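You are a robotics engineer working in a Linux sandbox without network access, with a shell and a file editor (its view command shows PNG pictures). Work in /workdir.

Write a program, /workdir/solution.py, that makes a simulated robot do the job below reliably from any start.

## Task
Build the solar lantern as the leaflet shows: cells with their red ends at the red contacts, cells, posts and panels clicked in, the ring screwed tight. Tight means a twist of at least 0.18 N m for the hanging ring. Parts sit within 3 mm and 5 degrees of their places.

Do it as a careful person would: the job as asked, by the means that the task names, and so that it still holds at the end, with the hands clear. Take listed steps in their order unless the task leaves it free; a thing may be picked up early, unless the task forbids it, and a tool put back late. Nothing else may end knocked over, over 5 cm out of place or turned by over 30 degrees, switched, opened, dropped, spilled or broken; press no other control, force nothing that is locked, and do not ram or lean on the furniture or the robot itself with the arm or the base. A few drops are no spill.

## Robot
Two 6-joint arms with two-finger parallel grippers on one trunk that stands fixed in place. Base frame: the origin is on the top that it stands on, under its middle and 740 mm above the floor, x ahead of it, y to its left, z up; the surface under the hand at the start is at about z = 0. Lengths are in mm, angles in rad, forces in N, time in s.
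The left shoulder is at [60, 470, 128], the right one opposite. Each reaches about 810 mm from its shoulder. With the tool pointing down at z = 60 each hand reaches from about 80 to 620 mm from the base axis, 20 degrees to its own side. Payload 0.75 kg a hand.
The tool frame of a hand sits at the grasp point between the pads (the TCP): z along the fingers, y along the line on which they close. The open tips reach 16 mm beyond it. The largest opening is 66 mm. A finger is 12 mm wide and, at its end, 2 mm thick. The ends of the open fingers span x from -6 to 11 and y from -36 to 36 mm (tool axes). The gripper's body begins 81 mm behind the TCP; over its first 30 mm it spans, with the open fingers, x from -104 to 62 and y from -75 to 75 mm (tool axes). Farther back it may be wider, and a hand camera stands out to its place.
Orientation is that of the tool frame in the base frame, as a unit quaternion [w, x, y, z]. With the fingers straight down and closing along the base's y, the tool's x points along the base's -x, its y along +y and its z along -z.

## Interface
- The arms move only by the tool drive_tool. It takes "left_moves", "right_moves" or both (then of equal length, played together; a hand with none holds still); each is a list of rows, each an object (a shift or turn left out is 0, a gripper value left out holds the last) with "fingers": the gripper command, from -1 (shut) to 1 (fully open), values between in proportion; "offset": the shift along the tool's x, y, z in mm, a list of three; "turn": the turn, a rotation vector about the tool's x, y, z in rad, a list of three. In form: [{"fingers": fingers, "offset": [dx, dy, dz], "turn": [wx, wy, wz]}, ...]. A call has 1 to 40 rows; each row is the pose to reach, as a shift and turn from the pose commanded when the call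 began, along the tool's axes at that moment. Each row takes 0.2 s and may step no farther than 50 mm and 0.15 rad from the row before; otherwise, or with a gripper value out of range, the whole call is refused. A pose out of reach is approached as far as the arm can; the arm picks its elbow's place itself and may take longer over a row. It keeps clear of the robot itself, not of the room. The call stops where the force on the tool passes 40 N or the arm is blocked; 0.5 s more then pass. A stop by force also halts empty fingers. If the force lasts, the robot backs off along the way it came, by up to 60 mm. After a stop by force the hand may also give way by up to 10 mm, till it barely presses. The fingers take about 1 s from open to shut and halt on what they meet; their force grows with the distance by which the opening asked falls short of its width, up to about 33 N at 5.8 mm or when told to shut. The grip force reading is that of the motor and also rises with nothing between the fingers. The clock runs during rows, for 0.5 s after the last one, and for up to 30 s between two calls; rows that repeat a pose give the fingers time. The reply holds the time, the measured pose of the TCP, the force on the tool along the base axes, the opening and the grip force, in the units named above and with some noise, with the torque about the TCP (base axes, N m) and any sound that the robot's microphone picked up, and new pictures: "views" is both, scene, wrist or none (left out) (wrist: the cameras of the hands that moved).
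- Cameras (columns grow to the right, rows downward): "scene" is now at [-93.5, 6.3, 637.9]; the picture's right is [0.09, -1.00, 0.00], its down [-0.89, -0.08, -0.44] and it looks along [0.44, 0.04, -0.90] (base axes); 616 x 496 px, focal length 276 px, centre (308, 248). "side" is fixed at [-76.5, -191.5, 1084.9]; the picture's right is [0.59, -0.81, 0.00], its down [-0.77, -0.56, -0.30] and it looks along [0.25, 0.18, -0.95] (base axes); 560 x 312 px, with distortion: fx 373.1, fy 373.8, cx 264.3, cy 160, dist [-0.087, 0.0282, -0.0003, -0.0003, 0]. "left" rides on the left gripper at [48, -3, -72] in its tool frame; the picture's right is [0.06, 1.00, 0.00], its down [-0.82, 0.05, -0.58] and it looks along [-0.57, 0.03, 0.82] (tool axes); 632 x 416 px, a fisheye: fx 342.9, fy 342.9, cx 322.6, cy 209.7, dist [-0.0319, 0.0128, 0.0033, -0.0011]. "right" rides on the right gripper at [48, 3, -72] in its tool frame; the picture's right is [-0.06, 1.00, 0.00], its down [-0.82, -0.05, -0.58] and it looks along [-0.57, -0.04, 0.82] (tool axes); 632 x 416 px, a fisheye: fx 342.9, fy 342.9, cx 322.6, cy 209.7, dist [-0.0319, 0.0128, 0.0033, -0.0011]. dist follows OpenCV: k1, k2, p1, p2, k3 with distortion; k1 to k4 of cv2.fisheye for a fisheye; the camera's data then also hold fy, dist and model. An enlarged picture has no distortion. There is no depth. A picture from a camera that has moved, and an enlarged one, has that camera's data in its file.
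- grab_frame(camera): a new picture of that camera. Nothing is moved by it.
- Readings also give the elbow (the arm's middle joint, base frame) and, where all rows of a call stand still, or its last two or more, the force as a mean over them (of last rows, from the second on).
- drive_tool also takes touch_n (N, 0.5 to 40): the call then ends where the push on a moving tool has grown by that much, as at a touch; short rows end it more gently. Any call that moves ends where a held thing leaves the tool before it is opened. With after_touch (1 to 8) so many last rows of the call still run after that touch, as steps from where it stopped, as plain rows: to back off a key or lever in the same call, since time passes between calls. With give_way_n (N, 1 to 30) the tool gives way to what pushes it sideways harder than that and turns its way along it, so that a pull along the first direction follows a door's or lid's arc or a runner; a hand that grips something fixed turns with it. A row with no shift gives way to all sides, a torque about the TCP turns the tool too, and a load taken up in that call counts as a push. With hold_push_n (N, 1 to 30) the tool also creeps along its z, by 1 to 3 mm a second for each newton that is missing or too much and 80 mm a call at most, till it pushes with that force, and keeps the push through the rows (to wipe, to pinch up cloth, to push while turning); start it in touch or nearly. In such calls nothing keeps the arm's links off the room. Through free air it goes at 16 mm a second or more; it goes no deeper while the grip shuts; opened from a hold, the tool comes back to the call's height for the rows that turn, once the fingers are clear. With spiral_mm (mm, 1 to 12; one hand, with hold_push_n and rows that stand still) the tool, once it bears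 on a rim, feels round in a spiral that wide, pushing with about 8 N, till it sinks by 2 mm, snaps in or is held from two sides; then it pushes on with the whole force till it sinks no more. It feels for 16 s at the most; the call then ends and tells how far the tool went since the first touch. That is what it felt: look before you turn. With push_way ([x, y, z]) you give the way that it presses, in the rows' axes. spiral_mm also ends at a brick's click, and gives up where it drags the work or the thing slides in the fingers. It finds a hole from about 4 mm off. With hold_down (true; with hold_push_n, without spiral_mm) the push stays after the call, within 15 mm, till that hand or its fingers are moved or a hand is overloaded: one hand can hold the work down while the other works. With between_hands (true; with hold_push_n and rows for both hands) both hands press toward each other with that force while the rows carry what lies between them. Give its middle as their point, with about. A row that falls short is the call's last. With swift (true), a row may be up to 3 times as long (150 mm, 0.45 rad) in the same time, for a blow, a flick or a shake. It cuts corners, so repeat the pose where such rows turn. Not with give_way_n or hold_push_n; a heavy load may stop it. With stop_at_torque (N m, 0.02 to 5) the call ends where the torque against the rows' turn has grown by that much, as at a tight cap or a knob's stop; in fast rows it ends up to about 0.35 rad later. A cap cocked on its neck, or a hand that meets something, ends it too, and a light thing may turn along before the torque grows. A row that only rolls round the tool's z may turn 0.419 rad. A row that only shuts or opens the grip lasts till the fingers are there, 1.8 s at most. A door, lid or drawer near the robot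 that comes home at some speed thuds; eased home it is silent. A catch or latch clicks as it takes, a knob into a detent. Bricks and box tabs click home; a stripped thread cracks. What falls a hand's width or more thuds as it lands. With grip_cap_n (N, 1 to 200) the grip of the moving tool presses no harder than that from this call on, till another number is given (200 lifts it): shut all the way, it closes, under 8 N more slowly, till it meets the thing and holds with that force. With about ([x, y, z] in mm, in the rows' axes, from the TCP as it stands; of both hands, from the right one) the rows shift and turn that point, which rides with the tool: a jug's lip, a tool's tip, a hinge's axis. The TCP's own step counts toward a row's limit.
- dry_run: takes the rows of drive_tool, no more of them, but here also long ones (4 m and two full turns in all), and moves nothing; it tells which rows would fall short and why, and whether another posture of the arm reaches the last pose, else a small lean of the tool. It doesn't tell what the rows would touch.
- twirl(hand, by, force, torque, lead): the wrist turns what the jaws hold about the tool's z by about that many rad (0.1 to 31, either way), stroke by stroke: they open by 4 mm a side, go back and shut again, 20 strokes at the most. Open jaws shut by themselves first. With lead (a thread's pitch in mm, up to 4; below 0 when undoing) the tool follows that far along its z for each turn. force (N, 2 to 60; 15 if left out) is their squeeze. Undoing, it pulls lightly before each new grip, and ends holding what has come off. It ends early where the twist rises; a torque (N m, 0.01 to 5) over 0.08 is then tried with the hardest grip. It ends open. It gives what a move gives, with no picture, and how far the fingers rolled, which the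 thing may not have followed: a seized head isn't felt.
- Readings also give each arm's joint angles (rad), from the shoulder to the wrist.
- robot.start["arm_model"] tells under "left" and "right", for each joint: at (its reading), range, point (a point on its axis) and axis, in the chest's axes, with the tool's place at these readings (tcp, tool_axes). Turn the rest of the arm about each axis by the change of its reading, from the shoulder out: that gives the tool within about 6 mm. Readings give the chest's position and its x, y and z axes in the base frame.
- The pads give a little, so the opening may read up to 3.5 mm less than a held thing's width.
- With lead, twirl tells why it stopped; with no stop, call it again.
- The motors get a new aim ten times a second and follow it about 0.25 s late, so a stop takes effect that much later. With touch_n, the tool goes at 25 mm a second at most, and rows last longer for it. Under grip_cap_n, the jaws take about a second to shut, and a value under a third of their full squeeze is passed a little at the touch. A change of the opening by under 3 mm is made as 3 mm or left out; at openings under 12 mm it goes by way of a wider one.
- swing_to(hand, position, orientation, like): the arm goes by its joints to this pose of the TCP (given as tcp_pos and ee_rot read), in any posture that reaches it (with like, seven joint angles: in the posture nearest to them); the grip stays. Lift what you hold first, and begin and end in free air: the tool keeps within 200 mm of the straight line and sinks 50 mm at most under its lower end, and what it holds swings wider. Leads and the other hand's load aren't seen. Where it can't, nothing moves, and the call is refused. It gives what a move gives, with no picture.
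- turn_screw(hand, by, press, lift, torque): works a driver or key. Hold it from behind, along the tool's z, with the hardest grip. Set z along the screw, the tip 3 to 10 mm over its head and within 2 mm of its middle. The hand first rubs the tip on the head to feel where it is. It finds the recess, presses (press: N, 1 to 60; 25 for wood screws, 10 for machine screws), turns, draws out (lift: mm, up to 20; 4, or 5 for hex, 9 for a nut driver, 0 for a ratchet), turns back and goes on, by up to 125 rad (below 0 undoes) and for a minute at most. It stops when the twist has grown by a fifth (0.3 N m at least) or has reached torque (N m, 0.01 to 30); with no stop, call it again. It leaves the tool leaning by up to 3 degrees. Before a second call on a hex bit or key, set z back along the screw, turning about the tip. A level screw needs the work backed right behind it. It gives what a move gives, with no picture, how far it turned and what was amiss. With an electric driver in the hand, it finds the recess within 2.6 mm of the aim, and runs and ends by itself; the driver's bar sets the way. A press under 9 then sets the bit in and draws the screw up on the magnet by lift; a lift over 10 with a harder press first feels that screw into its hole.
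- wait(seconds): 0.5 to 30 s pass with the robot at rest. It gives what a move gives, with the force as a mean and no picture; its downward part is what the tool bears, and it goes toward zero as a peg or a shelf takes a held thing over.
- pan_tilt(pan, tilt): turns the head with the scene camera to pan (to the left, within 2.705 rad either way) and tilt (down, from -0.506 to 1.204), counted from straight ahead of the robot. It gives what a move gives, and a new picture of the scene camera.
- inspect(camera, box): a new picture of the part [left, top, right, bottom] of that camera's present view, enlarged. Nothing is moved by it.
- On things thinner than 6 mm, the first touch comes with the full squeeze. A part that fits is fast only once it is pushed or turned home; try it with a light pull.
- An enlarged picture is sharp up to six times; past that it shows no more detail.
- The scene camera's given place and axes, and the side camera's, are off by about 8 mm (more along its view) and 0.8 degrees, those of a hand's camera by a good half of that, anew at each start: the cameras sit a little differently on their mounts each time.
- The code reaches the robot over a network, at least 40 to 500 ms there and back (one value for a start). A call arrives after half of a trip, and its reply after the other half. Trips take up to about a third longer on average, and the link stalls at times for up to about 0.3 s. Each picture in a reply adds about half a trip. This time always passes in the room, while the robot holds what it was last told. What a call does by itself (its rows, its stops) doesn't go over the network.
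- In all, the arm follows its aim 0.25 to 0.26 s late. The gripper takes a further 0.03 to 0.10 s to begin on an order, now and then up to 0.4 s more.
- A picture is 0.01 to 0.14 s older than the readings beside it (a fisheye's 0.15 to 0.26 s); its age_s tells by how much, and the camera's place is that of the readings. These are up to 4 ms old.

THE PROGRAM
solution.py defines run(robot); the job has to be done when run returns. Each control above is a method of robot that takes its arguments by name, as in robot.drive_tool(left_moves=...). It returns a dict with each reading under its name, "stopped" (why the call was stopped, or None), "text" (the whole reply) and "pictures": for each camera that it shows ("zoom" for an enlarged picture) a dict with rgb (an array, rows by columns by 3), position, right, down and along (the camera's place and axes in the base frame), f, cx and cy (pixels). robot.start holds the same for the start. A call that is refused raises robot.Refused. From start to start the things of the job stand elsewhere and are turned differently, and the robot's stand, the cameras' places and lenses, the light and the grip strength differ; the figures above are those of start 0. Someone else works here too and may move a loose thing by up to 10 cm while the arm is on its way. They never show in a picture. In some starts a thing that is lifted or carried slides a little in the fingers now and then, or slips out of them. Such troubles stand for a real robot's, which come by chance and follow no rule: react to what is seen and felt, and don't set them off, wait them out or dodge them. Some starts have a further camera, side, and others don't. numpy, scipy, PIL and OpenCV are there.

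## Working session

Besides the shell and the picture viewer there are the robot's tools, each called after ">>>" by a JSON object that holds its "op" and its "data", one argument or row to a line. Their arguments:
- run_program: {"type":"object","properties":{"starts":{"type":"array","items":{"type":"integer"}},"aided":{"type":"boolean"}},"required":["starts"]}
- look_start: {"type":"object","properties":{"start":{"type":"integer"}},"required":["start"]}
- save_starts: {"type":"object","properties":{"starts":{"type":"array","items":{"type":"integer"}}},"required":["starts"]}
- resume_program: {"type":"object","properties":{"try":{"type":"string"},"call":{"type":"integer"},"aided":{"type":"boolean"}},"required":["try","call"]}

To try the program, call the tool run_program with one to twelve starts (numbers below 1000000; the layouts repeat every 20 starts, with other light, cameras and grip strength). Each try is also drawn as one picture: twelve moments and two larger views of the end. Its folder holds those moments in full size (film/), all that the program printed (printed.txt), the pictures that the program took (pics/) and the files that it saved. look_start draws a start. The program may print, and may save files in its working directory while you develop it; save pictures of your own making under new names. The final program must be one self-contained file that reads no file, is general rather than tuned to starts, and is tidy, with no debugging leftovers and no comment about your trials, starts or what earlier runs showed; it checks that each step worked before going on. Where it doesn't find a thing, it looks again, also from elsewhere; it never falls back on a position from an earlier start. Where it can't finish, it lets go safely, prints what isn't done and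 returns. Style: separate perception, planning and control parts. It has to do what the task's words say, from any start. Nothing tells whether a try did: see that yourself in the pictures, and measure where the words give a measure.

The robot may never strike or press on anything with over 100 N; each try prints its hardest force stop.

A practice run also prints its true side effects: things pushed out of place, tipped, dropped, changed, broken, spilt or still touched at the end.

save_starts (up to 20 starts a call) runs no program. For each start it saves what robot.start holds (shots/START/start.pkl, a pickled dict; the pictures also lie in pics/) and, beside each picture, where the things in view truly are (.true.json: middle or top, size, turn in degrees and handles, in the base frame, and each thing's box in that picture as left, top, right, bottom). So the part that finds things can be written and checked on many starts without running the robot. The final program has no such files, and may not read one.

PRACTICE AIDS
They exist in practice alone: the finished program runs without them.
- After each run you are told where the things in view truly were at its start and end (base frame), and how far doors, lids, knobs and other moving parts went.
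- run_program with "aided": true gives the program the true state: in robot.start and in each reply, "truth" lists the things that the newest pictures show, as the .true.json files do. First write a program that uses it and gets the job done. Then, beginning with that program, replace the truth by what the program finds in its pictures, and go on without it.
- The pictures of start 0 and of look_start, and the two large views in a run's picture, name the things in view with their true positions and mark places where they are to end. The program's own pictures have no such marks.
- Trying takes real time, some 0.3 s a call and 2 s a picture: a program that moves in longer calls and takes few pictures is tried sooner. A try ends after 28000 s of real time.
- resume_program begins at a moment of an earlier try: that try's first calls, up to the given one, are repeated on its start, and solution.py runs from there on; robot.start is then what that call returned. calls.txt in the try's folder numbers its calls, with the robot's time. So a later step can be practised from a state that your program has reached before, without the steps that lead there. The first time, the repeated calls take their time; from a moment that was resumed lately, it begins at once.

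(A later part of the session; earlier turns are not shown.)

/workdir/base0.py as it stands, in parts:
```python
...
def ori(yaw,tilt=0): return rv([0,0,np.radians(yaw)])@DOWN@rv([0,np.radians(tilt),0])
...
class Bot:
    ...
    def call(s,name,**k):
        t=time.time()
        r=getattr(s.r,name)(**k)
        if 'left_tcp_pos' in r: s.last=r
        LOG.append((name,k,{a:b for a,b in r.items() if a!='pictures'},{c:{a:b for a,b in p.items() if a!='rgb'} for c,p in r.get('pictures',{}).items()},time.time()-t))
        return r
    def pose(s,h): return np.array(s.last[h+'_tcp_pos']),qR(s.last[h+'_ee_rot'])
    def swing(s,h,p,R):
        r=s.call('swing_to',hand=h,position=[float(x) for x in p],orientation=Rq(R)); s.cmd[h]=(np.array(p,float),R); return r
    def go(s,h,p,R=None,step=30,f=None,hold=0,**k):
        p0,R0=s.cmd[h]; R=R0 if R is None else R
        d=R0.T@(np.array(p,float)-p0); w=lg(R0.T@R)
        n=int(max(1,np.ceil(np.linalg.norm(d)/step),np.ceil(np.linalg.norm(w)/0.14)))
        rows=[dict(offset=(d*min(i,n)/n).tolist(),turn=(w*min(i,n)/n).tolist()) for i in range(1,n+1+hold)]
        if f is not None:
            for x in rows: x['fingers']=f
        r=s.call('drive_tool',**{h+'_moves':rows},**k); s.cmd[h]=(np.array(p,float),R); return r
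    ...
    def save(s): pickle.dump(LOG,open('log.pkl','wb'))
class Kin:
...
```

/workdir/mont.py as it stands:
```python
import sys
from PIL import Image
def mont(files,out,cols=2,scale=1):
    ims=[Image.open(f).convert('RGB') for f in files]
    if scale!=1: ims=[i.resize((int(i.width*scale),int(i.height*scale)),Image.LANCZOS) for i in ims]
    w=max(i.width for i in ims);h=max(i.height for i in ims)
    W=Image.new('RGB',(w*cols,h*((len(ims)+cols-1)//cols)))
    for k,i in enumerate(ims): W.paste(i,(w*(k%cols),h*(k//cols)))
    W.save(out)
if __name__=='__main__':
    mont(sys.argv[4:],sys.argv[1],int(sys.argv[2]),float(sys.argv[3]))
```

```bash
cd /workdir; cat >> base0.py <<'E'
def camR(c): return np.array([c['right'],c['down'],c['along']]).T
def proj(c,P):
    X=(np.atleast_2d(P)-np.array(c['position']))@camR(c)
    if c.get('model')=='fisheye':
        r=np.hypot(X[:,0],X[:,1])+1e-9; th=np.arctan2(r,X[:,2]); k=c['dist']
        td=th*(1+k[0]*th**2+k[1]*th**4+k[2]*th**6+k[3]*th**8); xy=X[:,:2]*(td/r)[:,None]
    else: xy=X[:,:2]/X[:,2:]
    return xy*c['f']+[c['cx'],c['cy']]
def back(c,uv,z):
    d=camR(c)@[(uv[0]-c['cx'])/c['f'],(uv[1]-c['cy'])/c['f'],1]; p=np.array(c['position']); return p+d*(z-p[2])/d[2]
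E
cat > /tmp/a.py <<'E'
import sys; sys.path.insert(0,'/workdir')
from base0 import *
import json, cv2
from PIL import Image
np.set_printoptions(precision=1,suppress=True,linewidth=200)
print(Image.open('runs/003_start4/pics/009_zoom.png').size)
c=pickle.load(open('shots/4/start.pkl','rb'))['pictures']['scene']
for uv in [(240,179),(406,164)]: print(back(c,uv,0))
for z in (150,200,220,240,260): print(z,back(c,(208,31),z),back(c,(426,14),z))
for n,uv,z in [('pole',(308,300),0),('polef',(308,290),0),('rtray',(362,194),8),('rtray',(371,319),8),('rtray',(482,319),8),('ltray',(241,188),8),('ltray',(235,311),8),('ring',(464,279),20),('pan1',(402,303),18),('pan2',(458,303),18),('table',(300,351),0)]: print(n,back(c,uv,z))
import glob
names={}
for f in glob.glob('shots/*/pics/*.true.json'):
    for t in json.load(open(f))['things']: names[t['name']]=t
for n,t in names.items(): print(t)
E
python3 /tmp/a.py
```

```text
(632, 632)
[333.2 170.3   0. ]
[ 377.6 -254.5   -0. ]
150 [658.9 242.8 150. ] [ 721.9 -301.2  150. ]
200 [580.2 217.6 200. ] [ 636.7 -270.   200. ]
220 [548.7 207.5 220. ] [ 602.6 -257.5  220. ]
240 [517.3 197.5 240. ] [ 568.5 -245.   240. ]
260 [485.8 187.4 260. ] [ 534.5 -232.6  260. ]
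pole [25.8 -0.5  0. ]
polef [47.6 -0.6  0. ]
rtray [ 283.6 -133.1    8. ]
rtray [ -15.7 -131.     8. ]
rtray [ -16.4 -361.2    8. ]
ltray [301.5 163.6   8. ]
ltray [  1.5 152.4   8. ]
ring [  65.9 -333.9   20. ]
pan1 [  15.4 -196.1   18. ]
pan2 [  15.  -312.6   18. ]
table [-77.7  15.9   0. ]
{'name': 'lantern base', 'centre': [227.0, -4.0, 80.0], 'size': [112.0, 94.0, 161.0], 'yaw': -77.0, 'tilt': 0, 'foot_top_z': [0.0, 161.0], 'box': [50, -86, 253, 66]}
{'name': 'lantern deck', 'centre': [105.0, -210.0, 22.0], 'size': [112.0, 92.0, 28.0], 'yaw': -90.0, 'tilt': 0, 'foot_top_z': [8.0, 36.0], 'box': [-18, -130, 101, -8]}
{'name': 'led column', 'centre': [255.0, -330.0, 36.0], 'size': [24.0, 23.0, 56.0], 'yaw': -90.0, 'tilt': 0, 'foot_top_z': [8.0, 64.0], 'box': [-47, 43, -3, 86]}
{'name': 'mirror cone', 'centre': [195.0, -330.0, 15.0], 'size': [47.0, 45.0, 14.0], 'yaw': -90.0, 'tilt': 0, 'foot_top_z': [8.0, 22.0], 'box': [-37, -8, -1, 48]}
{'name': 'wide frosted pane', 'centre': [261.0, 337.0, 50.0], 'size': [85.0, 3.0, 83.0], 'yaw': -88.0, 'tilt': 2, 'foot_top_z': [8.0, 91.0], 'box': [481, 22, 593, 58]}
{'name': 'narrow frosted pane', 'centre': [265.0, 227.0, 50.0], 'size': [65.0, 3.0, 83.0], 'yaw': -88.0, 'tilt': 2, 'foot_top_z': [8.0, 91.0], 'box': [380, 11, 479, 31]}
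{'name': 'lantern roof', 'centre': [230.0, -210.0, 20.0], 'size': [120.0, 100.0, 23.0], 'yaw': -90.0, 'tilt': 0, 'foot_top_z': [8.0, 31.0], 'box': [-28, -47, 100, 89]}
{'name': 'red seal', 'centre': [130.0, -330.0, 12.0], 'size': [22.0, 21.0, 8.0], 'yaw': -90.0, 'tilt': 0, 'foot_top_z': [8.0, 16.0]}
{'name': 'lantern cell', 'centre': [44.0, 218.0, 20.0], 'size': [65.0, 18.0, 18.0], 'yaw': -88.0, 'tilt': 0, 'foot_top_z': [11.0, 29.0]}
{'name': 'corner post', 'centre': [124.0, 202.0, 55.0], 'size': [12.0, 12.0, 93.0], 'yaw': -88.0, 'tilt': 0, 'foot_top_z': [9.0, 102.0], 'box': [375, -171, 445, -108]}
```

```bash
cd /workdir; cat base0.py > solution.py; cat >> solution.py <<'E'
def run(robot):
    b=Bot(robot); Ks={h:Kin(robot.start,h) for h in ('left','right')}
    idx=[]
    def zoom(h,name,P,rad):
        c=b.call('grab_frame',camera=h)['pictures'][h]; idx.append((name+'_full',c))
        uv=proj(c,P)[0]; r=max(55,rad*c['f']/np.linalg.norm(np.array(P)-c['position']))
        H,W=c['rgb'].shape[:2]
        box=[int(max(0,uv[0]-r)),int(max(0,uv[1]-r)),int(min(W,uv[0]+r)),int(min(H,uv[1]+r))]
        z=b.call('inspect',camera=h,box=box)['pictures']['zoom']; idx.append((name,z))
        z['q']=c['q']=b.last[h+'_joint angles']; z['tcp']=c['tcp']=b.pose(h)
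    def look(h,name,P,d,yaw,tilt,rad,up=8):
        R=ori(yaw,tilt); a=np.radians(35-up); v=R@[-np.sin(a),0,np.cos(a)]
        p=np.array(P)-v*d-R@[48,0,-72]
        p0=b.cmd[h][0]; zt=max(p0[2],p[2],150)
        try:
            b.go(h,[p0[0],p0[1],zt]); b.swing(h,[p[0],p[1],zt],R); r=b.go(h,p+[0,0,8],hold=1)
        except robot.Refused as e: print(name,'refused',e); return
        if r['stopped']: print(name,r['stopped'])
        zoom(h,name,P,rad)
    b.swing('right',[250,-250,220],ori(90)); b.swing('left',[250,300,240],ori(-60))
    for nm,box in [('base',[270,175,350,255]),('r1',[355,180,475,270]),('r2',[360,235,490,325]),('l1',[115,170,245,265]),('l2',[115,230,245,320])]:
        idx.append(('scene_'+nm,b.call('inspect',camera='scene',box=box)['pictures']['zoom']))
    B=[201,-4,15]
    look('right','baseA',B,210,90,0,80)
    look('right','baseB',[201,-4,60],260,90,-25,110)
    look('right','baseC',B,210,50,0,80)
    look('right','baseD',B,210,130,0,80)
    look('right','rodtip',[201,-4,152],150,90,-35,20)
    look('right','deckA',[105,-210,22],190,90,0,80)
    look('right','deckB',[105,-210,22],190,150,-15,80)
    look('right','roofA',[230,-210,22],190,90,0,80)
    look('right','roofB',[230,-210,22],190,20,-15,80)
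    look('right','colA',[255,-330,40],160,40,0,40)
    look('right','colB',[255,-330,40],180,10,-25,40)
    look('right','coneA',[195,-330,15],160,60,0,35)
    look('right','coneB',[195,-330,15],200,0,-25,35)
    look('right','sealA',[130,-330,12],160,60,0,20)
    look('right','ringA',[70,-330,35],170,0,0,40)
    look('right','ringB',[70,-330,35],170,100,10,40)
    look('right','panA',[15,-200,15],160,100,0,55)
    look('right','panB',[15,-200,15],170,170,-10,55)
    b.go('right',b.cmd['right'][0]*[1,1,0]+[0,0,200]); b.swing('right',[250,-250,220],ori(90))
    look('left','baseE',B,210,-90,0,80)
    look('left','baseF',B,210,-40,0,80)
    look('left','postA',[133,205,95],150,-90,0,15)
    look('left','postB',[133,205,55],210,-30,0,60)
    look('left','postC',[133,205,60],220,-90,-15,60)
    look('left','cellA',[53,222,20],170,-90,0,45)
    look('left','cellB',[53,222,20],190,-160,0,45)
    look('left','paneA',[214,227,60],200,-20,0,70)
    look('left','paneB',[214,227,60],200,-90,0,70)
    b.go('left',b.cmd['left'][0]*[1,1,0]+[0,0,230])
    b.swing('left',[220,150,260],ori(-90,-55))
    for nm,yaw,f in [('g0',0,1),('g1',90,1),('g2',0,-1),('g3',90,-1),('g4',45,-.4)]:
        b.swing('right',[220,-60,230],ori(yaw)); b.go('right',[220,-60,230],f=f,hold=6)
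        zoom('left',nm,[220,-60,290],130); idx.append((nm+'_own',b.call('grab_frame',camera='right')['pictures']['right'])); idx[-1][1]['w']=b.last['right_grip_width']; idx[-1][1]['tcp']=idx[-2][1]['other']=b.pose('right')
    pickle.dump(idx,open('idx.pkl','wb')); b.save()
E
```

```text
(no output)
```

>>> {"op": "run_program", "data": {
  "starts": [4]
}}

```text
start 4: the program ran to its end; ended at 172 s after 171 calls; force stops 0; side effects: none; picture: runs/004_start4/film.png
truly, at the start (base frame, mm): lantern base middle [201.0, -4.0, 80.0], turned -90.0 degrees; lantern deck middle [105.0, -210.0, 22.0], turned -90.0 degrees; led column middle [255.0, -330.0, 36.0], turned -90.0 degrees; mirror cone middle [195.0, -330.0, 15.0], turned -90.0 degrees; wide frosted pane middle [211.0, 337.0, 50.0], turned -88.0 degrees; narrow frosted pane middle [214.0, 227.0, 50.0], turned -88.0 degrees; wide frosted pane middle [271.0, 339.0, 50.0], turned -88.0 degrees; narrow frosted pane middle [274.0, 229.0, 50.0], turned -88.0 degrees; lantern roof middle [230.0, -210.0, 20.0], turned -90.0 degrees; red seal middle [130.0, -330.0, 12.0], turned -90.0 degrees; lantern cell middle [49.0, 332.0, 20.0], turned -88.0 degrees; lantern cell middle [53.0, 222.0, 20.0], turned -88.0 degrees; corner post middle [129.0, 355.0, 55.0], turned -88.0 degrees; corner post middle [130.0, 305.0, 55.0], turned -88.0 degrees; corner post middle [132.0, 255.0, 55.0], turned -88.0 degrees; corner post middle [133.0, 205.0, 55.0], turned -88.0 degrees
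truly, at the end (base frame, mm): lantern base middle [201.0, -4.0, 80.0], turned -90.0 degrees; lantern deck middle [105.0, -210.0, 22.0], turned -90.0 degrees; led column middle [255.0, -330.0, 36.0], turned -90.0 degrees; mirror cone middle [195.0, -330.0, 15.0], turned -90.0 degrees; wide frosted pane middle [211.0, 337.0, 50.0], turned -88.0 degrees; narrow frosted pane middle [214.0, 227.0, 50.0], turned -88.0 degrees; wide frosted pane middle [271.0, 339.0, 50.0], turned -88.0 degrees; narrow frosted pane middle [274.0, 229.0, 50.0], turned -88.0 degrees; lantern roof middle [230.0, -210.0, 20.0], turned -90.0 degrees; red seal middle [130.0, -330.0, 12.0], turned -90.0 degrees; lantern cell middle [49.0, 332.0, 20.0], turned -88.0 degrees; lantern cell middle [53.0, 222.0, 20.0], turned -88.0 degrees; corner post middle [129.0, 355.0, 55.0], turned -88.0 degrees; corner post middle [130.0, 305.0, 55.0], turned -88.0 degrees; corner post middle [132.0, 255.0, 55.0], turned -88.0 degrees; corner post middle [133.0, 205.0, 55.0], turned -88.0 degrees
coneB stopped in row 3 (right hand): the arm was blocked (upper arm on something outside); the commanded pose is now the measured one
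```

```bash
cd /workdir; d=$(ls -d runs/* | tail -1); echo $d; cat $d/printed.txt; mkdir -p ds; python3 -c "
import pickle
from PIL import Image
I=pickle.load(open('$d/idx.pkl','rb'))
for n,c in I: Image.fromarray(c['rgb']).save(f'ds/{n}.png'); print(n,c['rgb'].shape[:2],round(c['f']),end='; ')
"; cp $d/idx.pkl ds/idx.pkl
```

```text
runs/004_start4
coneB stopped in row 3 (right hand): the arm was blocked (upper arm on something outside); the commanded pose is now the measured one
scene_base (496, 616) 1832; scene_r1 (496, 616) 1517; scene_r2 (496, 616) 1400; scene_l1 (496, 616) 1400; scene_l2 (496, 616) 1400; baseA_full (416, 632) 343; baseA (632, 632) 709; baseB_full (416, 632) 343; baseB (632, 632) 610; baseC_full (416, 632) 343; baseC (632, 632) 719; baseD_full (416, 632) 343; baseD (632, 632) 704; rodtip_full (416, 632) 343; rodtip (632, 632) 1914; deckA_full (416, 632) 343; deckA (632, 632) 632; deckB_full (416, 632) 343; deckB (632, 632) 618; roofA_full (416, 632) 343; roofA (632, 632) 625; roofB_full (416, 632) 343; roofB (632, 632) 637; colA_full (416, 632) 343; colA (632, 632) 1227; colB_full (416, 632) 343; colB (632, 632) 1356; coneA_full (416, 632) 343; coneA (632, 632) 1406; coneB_full (416, 632) 343; coneB (632, 632) 1630; sealA_full (416, 632) 343; sealA (632, 632) 1613; ringA_full (416, 632) 343; ringA (632, 632) 766; ringB_full (416, 632) 343; ringB (632, 632) 777; panA_full (416, 632) 343; panA (632, 632) 833; panB_full (416, 632) 343; panB (632, 632) 878; baseE_full (416, 632) 343; baseE (632, 632) 714; baseF_full (416, 632) 343; baseF (632, 632) 704; postA_full (416, 632) 343; postA (632, 632) 1901; postB_full (416, 632) 343; postB (632, 632) 987; postC_full (416, 632) 343; postC (632, 632) 1070; cellA_full (416, 632) 343; cellA (632, 632) 1132; cellB_full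 (416, 632) 343; cellB (632, 632) 1271; paneA_full (416, 632) 343; paneA (632, 632) 790; paneB_full (416, 632) 343; paneB (632, 632) 787; g0_full (416, 632) 343; g0 (632, 632) 581; g0_own (416, 632) 343; g1_full (416, 632) 343; g1 (632, 632) 583; g1_own (416, 632) 343; g2_full (416, 632) 343; g2 (632, 632) 583; g2_own (416, 632) 343; g3_full (416, 632) 343; g3 (632, 632) 583; g3_own (416, 632) 343; g4_full (416, 632) 343; g4 (632, 632) 583; g4_own (416, 632) 343; 
```

```bash
cd /workdir/ds; python3 ../mont.py ../v/a.png 3 1 baseA.png baseB.png baseC.png baseE.png rodtip.png deckB.png; python3 ../mont.py ../v/b.png 4 0.75 roofB.png colB.png coneA.png coneB.png sealA.png ringA.png ringB.png panB.png postA.png postB.png cellB.png paneB.png; cd ..; python3 -c "
import pickle
L=pickle.load(open('runs/004_start4/log.pkl','rb'))
for n,k,r,pc,t in L:
    if r.get('stopped'): print(r['text'])
"
```

```text
clock: 57.6
left_tcp_pos: [249.6, 300.6, 235.4]
left_ee_rot: [-0.009, 0.498, 0.867, 0.002]
left_force: [0.7, -1.0, 0.6]
left_torque: [0.08, 0.09, 0.03]
left_grip_width: 66.0
left_grasp_force: 0.0
left_joint angles: [0.73, -0.333, 0.0, 1.89, -0.002, 1.604, -0.314]
left_elbow: [29.1, 497.9, 431.1]
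right_tcp_pos: [201.9, -347.4, 143.7]
right_ee_rot: [0.113, -0.169, 0.978, -0.044]
right_force: [-1.0, 1.8, -3.0]
right_torque: [-0.05, -0.07, -0.07]
right_grip_width: 66.0
right_grasp_force: 0.1
right_joint angles: [0.948, -0.632, 0.0, 2.431, -0.234, 1.25, 0.668]
right_elbow: [-14.9, -574.8, 405.2]
the right upper arm leant on something, up to 71 N
chest position: [-0.2, 0.1, 128.0]
chest axes: [[1.0, 0.0, 0.0], [0.0, 1.0, -0.0001], [0.0, 0.0001, 1.0]]
head pan, tilt: [-0.003, 1.201]
hardest press of base, trunk or arm so far: 59 N
stops so far: 1
stopped (right hand): the arm was blocked (upper arm on something outside); the commanded pose is now the measured one
clock: 67.6
left_tcp_pos: [249.6, 300.7, 235.2]
left_ee_rot: [-0.009, 0.498, 0.867, 0.003]
left_force: [-0.1, -1.2, 1.0]
left_torque: [0.02, 0.05, 0.05]
left_grip_width: 66.0
left_grasp_force: 0.1
left_joint angles: [0.73, -0.333, 0.0, 1.892, -0.002, 1.602, -0.314]
left_elbow: [29.1, 497.9, 431.1]
right_tcp_pos: [162.1, -347.2, 143.5]
right_ee_rot: [0.013, -0.363, 0.93, -0.053]
right_force: [0.1, 1.2, -1.8]
right_torque: [-0.12, -0.03, -0.09]
right_grip_width: 66.0
right_grasp_force: 0.0
right_joint angles: [1.005, -0.621, 0.0, 2.41, -0.101, 1.396, 0.279]
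right_elbow: [-7.8, -577.0, 407.1]
the right upper arm leant on something, up to 26 N
chest position: [-0.2, 0.1, 128.0]
chest axes: [[1.0, 0.0, 0.0], [0.0, 1.0, -0.0001], [0.0, 0.0001, 1.0]]
head pan, tilt: [-0.003, 1.201]
hardest press of base, trunk or arm so far: 59 N
stops so far: 2
stopped (right hand): the arm was blocked (upper arm on something outside); the commanded pose is now the measured one
clock: 69.4
left_tcp_pos: [249.6, 300.7, 235.1]
left_ee_rot: [-0.009, 0.498, 0.867, 0.003]
left_force: [0.7, -0.9, 0.0]
left_torque: [0.01, 0.06, 0.02]
left_grip_width: 66.0
left_grasp_force: 0.1
left_joint angles: [0.73, -0.333, 0.0, 1.892, -0.002, 1.602, -0.314]
left_elbow: [29.1, 497.9, 431.1]
right_tcp_pos: [150.4, -363.5, 97.8]
right_ee_rot: [0.0, -0.369, 0.928, -0.06]
right_force: [0.5, 1.3, -1.9]
right_torque: [0.07, 0.0, -0.03]
right_grip_width: 66.0
right_grasp_force: 0.1
right_joint angles: [1.005, -0.623, 0.0, 2.571, -0.101, 1.267, 0.283]
right_elbow: [-7.9, -577.0, 405.9]
right joints allow a turn about the tool's z of: [1.396, -0.873]
the right upper arm leant on something, up to 46 N
chest position: [-0.2, 0.0, 128.0]
chest axes: [[1.0, -0.0001, 0.0], [0.0001, 1.0, 0.0], [0.0, 0.0, 1.0]]
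head pan, tilt: [-0.003, 1.201]
hardest press of base, trunk or arm so far: 59 N
stops so far: 3
stopped in row 3 (right hand): the arm was blocked (upper arm on something outside); the commanded pose is now the measured one
clock: 72.5
left_tcp_pos: [249.6, 300.7, 235.1]
left_ee_rot: [-0.009, 0.498, 0.867, 0.003]
left_force: [-0.6, 0.8, 0.6]
left_torque: [0.05, 0.02, 0.02]
left_grip_width: 66.0
left_grasp_force: 0.1
left_joint angles: [0.73, -0.333, 0.0, 1.892, -0.002, 1.602, -0.314]
left_elbow: [29.1, 497.9, 431.1]
right_tcp_pos: [152.6, -347.8, 140.3]
right_ee_rot: [-0.007, -0.396, 0.917, -0.05]
right_force: [0.9, -0.2, -2.1]
right_torque: [-0.02, 0.11, 0.04]
right_grip_width: 66.0
right_grasp_force: 0.1
right_joint angles: [1.019, -0.618, 0.0, 2.419, -0.075, 1.412, 0.218]
right_elbow: [-5.9, -577.0, 407.0]
the right upper arm leant on something, up to 80 N
chest position: [-0.2, 0.0, 128.0]
chest axes: [[1.0, 0.0, 0.0], [0.0, 1.0, 0.0], [0.0, 0.0, 1.0]]
head pan, tilt: [-0.003, 1.201]
hardest press of base, trunk or arm so far: 79 N
stops so far: 4
stopped (right hand): the arm was blocked (upper arm on something outside); the commanded pose is now the measured one
clock: 77.1
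left_tcp_pos: [249.6, 300.8, 235.1]
left_ee_rot: [-0.009, 0.498, 0.867, 0.003]
left_force: [-0.2, -0.6, 0.9]
left_torque: [0.07, 0.04, 0.06]
left_grip_width: 66.0
left_grasp_force: 0.1
left_joint angles: [0.73, -0.333, 0.0, 1.892, -0.002, 1.602, -0.316]
left_elbow: [29.1, 497.9, 431.1]
right_tcp_pos: [148.9, -345.6, 137.7]
right_ee_rot: [-0.005, -0.322, 0.945, -0.051]
right_force: [0.3, 4.7, 0.4]
right_torque: [-0.06, -0.03, -0.08]
right_grip_width: 66.0
right_grasp_force: 0.0
right_joint angles: [1.045, -0.614, 0.0, 2.424, -0.072, 1.407, 0.401]
right_elbow: [-1.9, -578.0, 407.0]
the right upper arm leant on something, up to 39 N
chest position: [-0.2, 0.1, 128.0]
chest axes: [[1.0, 0.0, 0.0], [0.0, 1.0, 0.0], [0.0, 0.0, 1.0]]
head pan, tilt: [-0.003, 1.201]
hardest press of base, trunk or arm so far: 79 N
stops so far: 5
stopped (right hand): the arm was blocked (upper arm on something outside); the commanded pose is now the measured one
clock: 81.3
left_tcp_pos: [249.6, 300.8, 235.0]
left_ee_rot: [-0.009, 0.498, 0.867, 0.003]
left_force: [0.1, -0.6, 0.7]
left_torque: [0.0, 0.06, 0.06]
left_grip_width: 66.0
left_grasp_force: 0.1
left_joint angles: [0.73, -0.333, 0.0, 1.892, -0.002, 1.602, -0.316]
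left_elbow: [29.1, 497.9, 431.1]
right_tcp_pos: [142.3, -349.5, 135.7]
right_ee_rot: [-0.021, -0.384, 0.921, -0.062]
right_force: [1.5, 2.8, -0.3]
right_torque: [-0.06, -0.04, 0.07]
right_grip_width: 66.0
right_grasp_force: 0.1
right_joint angles: [1.07, -0.611, 0.0, 2.431, -0.072, 1.433, 0.293]
right_elbow: [0.8, -578.1, 408.1]
the right upper arm leant on something, up to 37 N
chest position: [-0.2, 0.1, 128.0]
chest axes: [[1.0, 0.0, 0.0], [0.0, 1.0, 0.0], [0.0, 0.0, 1.0]]
head pan, tilt: [-0.003, 1.201]
hardest press of base, trunk or arm so far: 79 N
stops so far: 6
stopped (right hand): the arm was blocked (upper arm on something outside); the commanded pose is now the measured one
```

View /workdir/v/a.png

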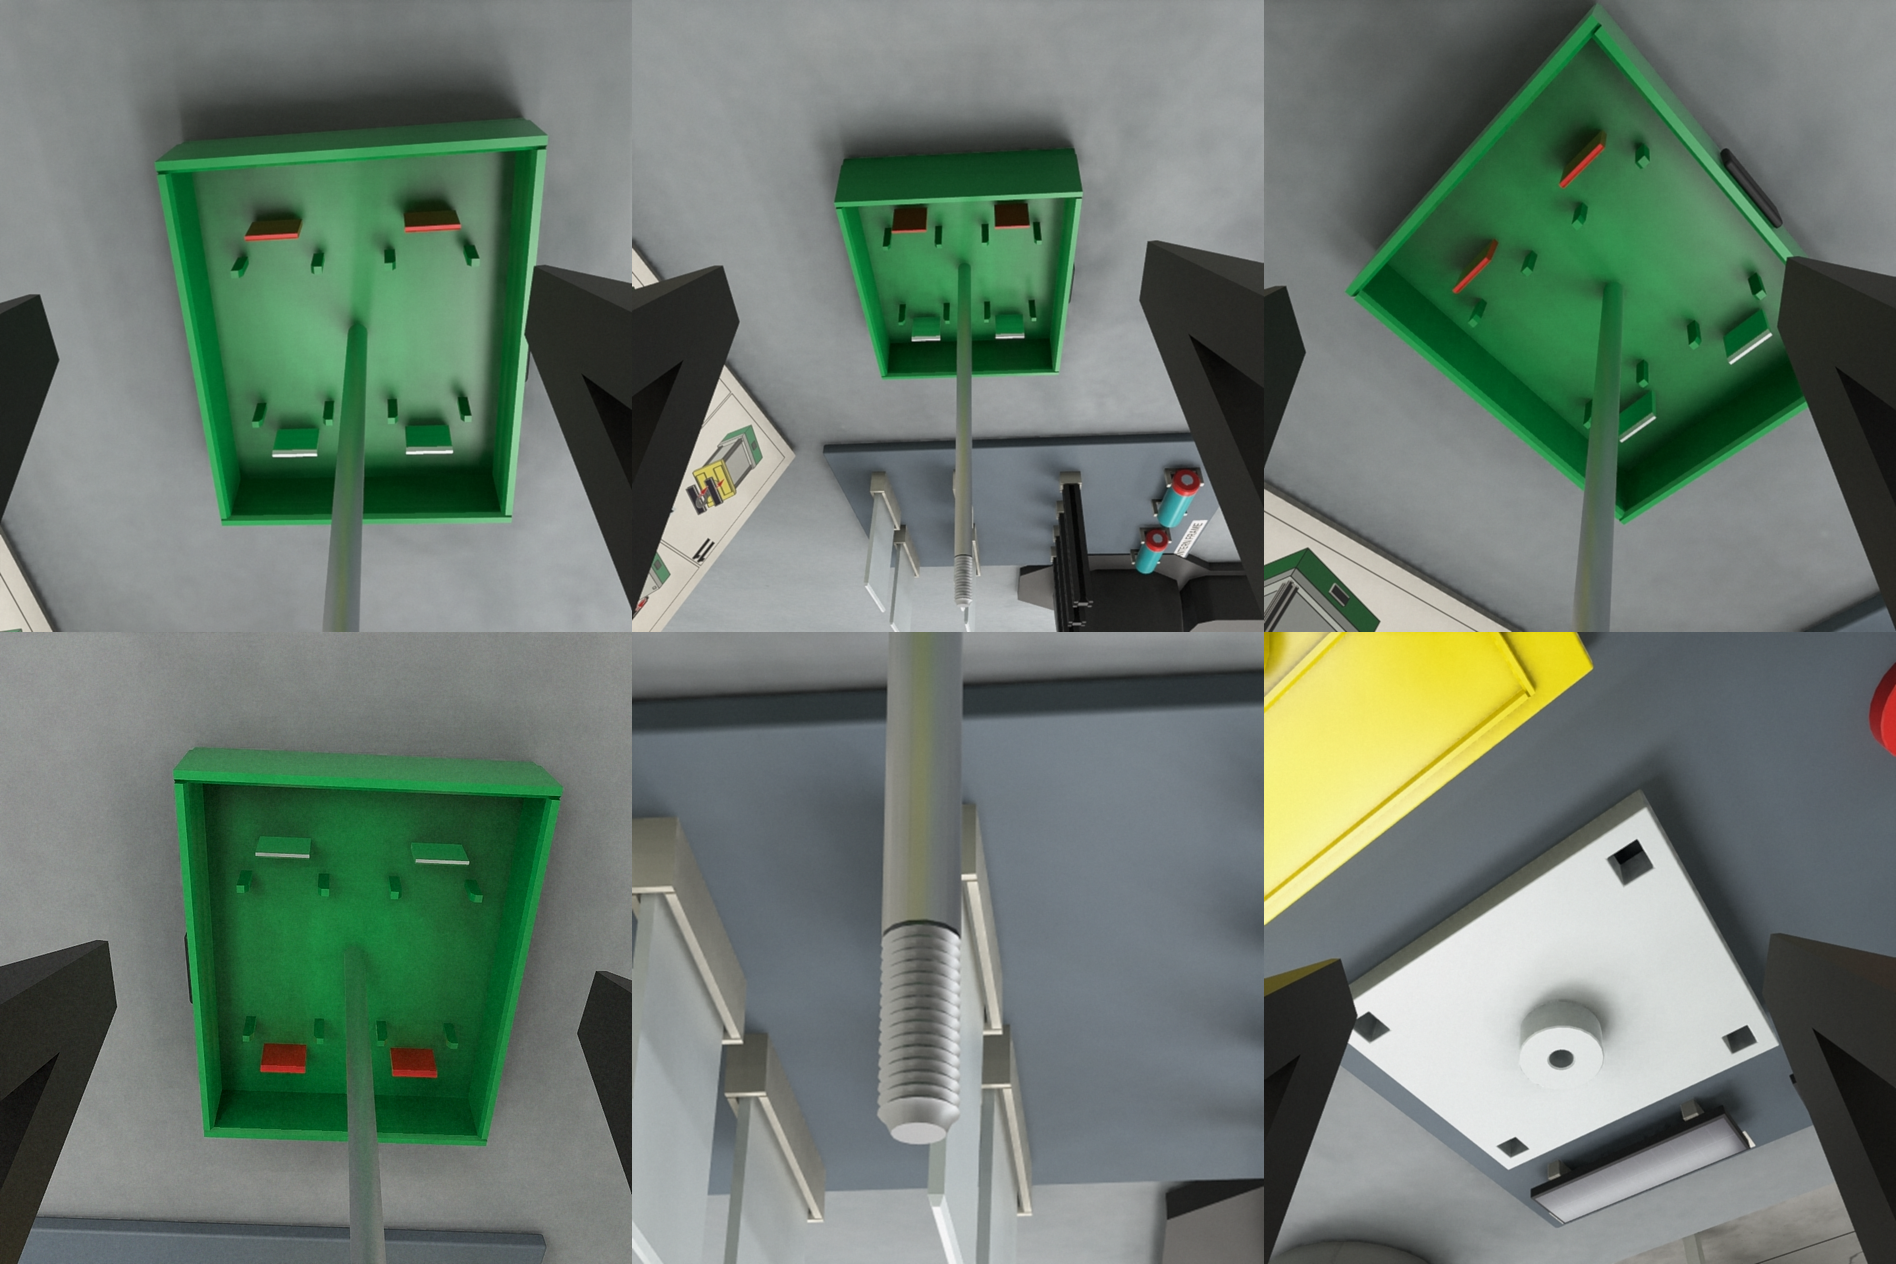

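View /workdir/v/b.png

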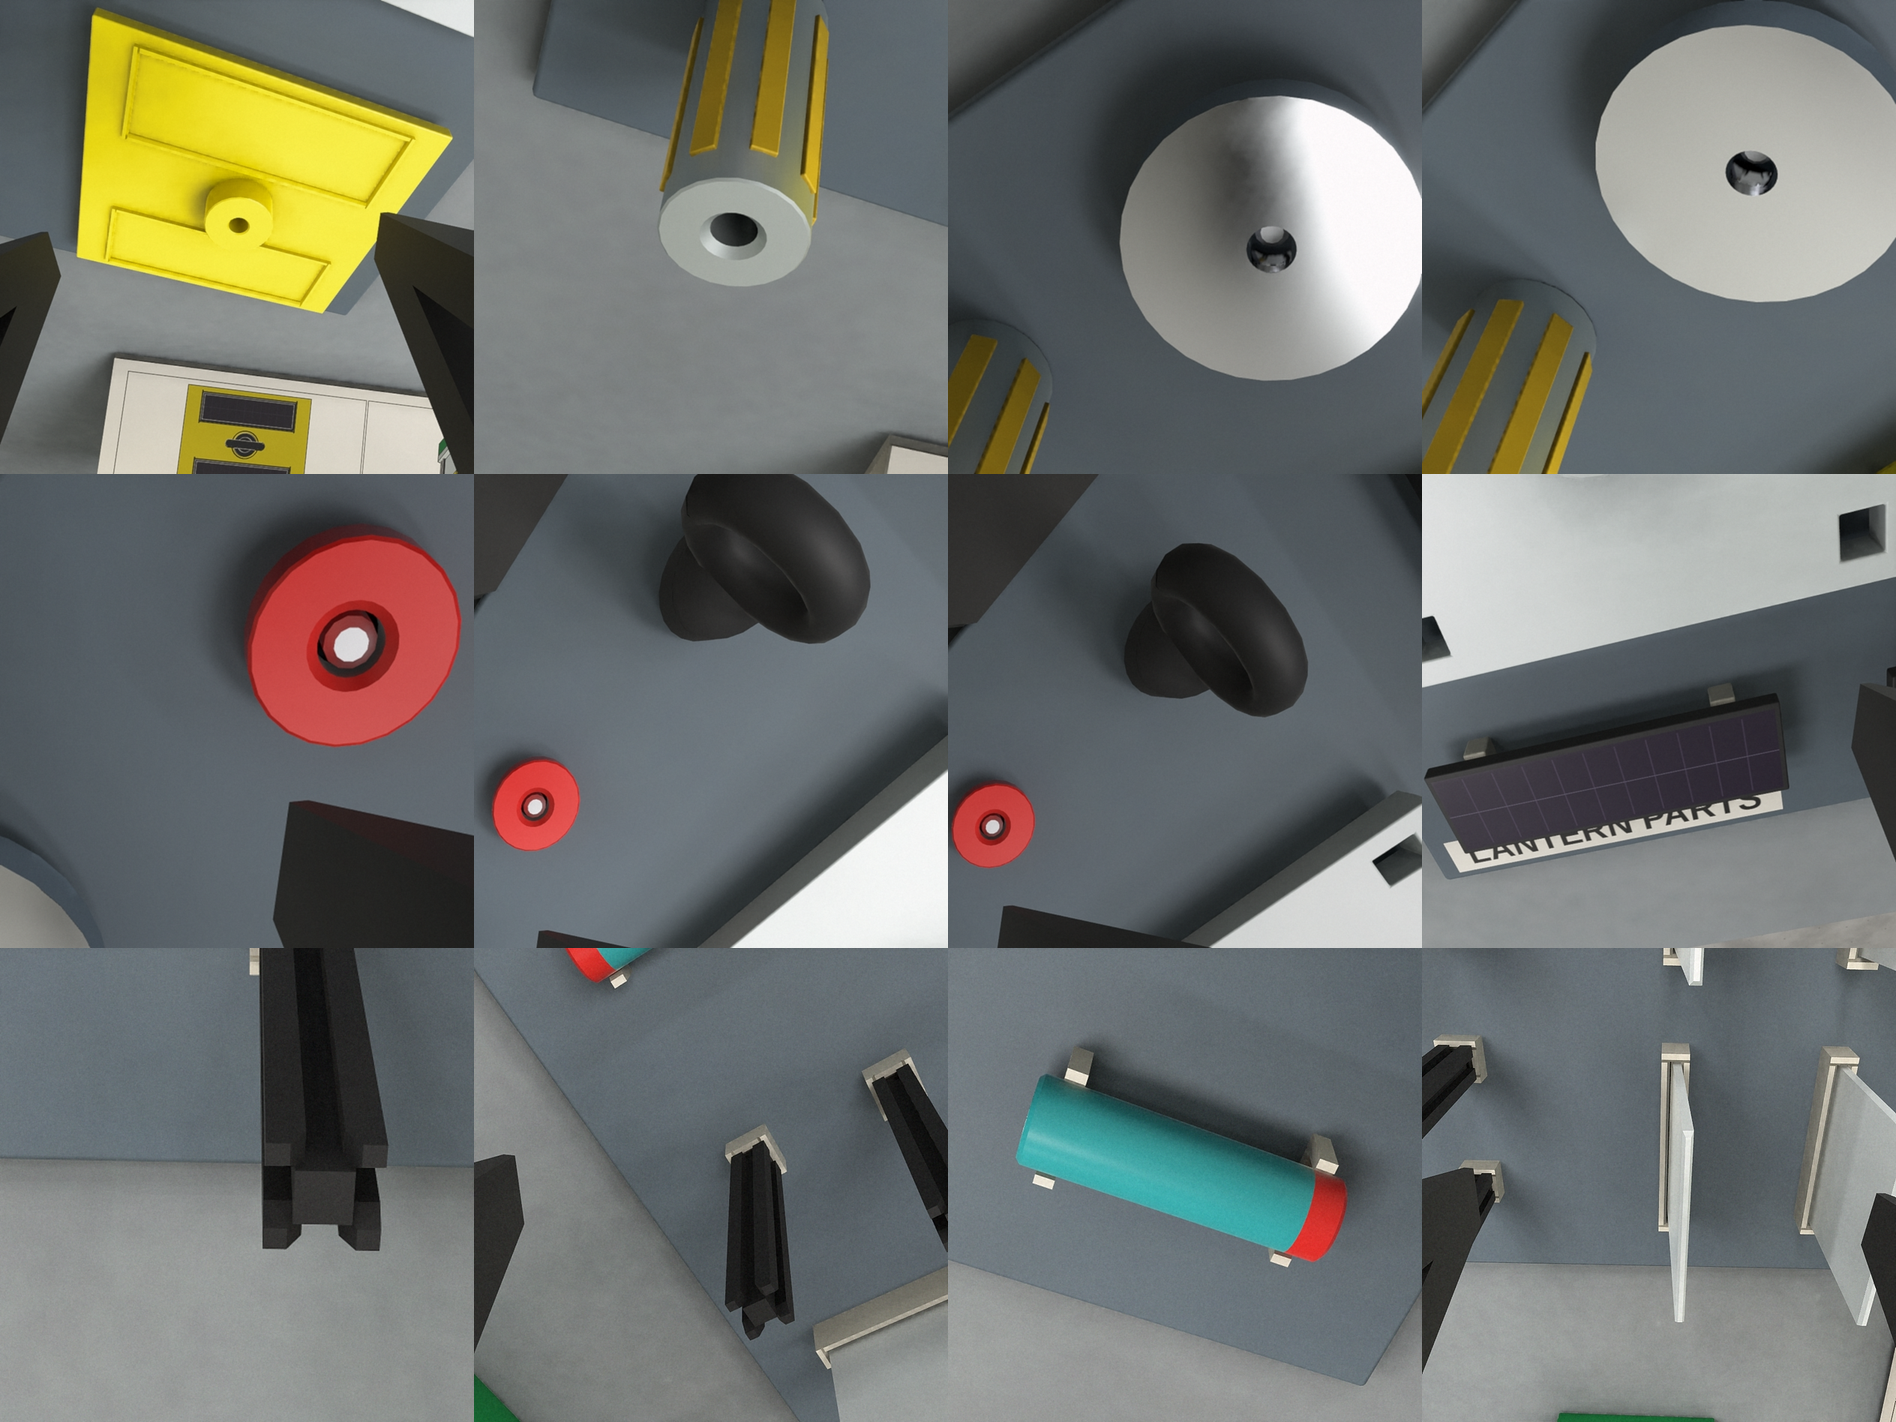

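```bash
cd /workdir/ds; python3 ../mont.py ../v/a.png 3 1 g0.png g1.png g2.png g3.png g2_own.png g4_own.png
```

```text
(no output)
```

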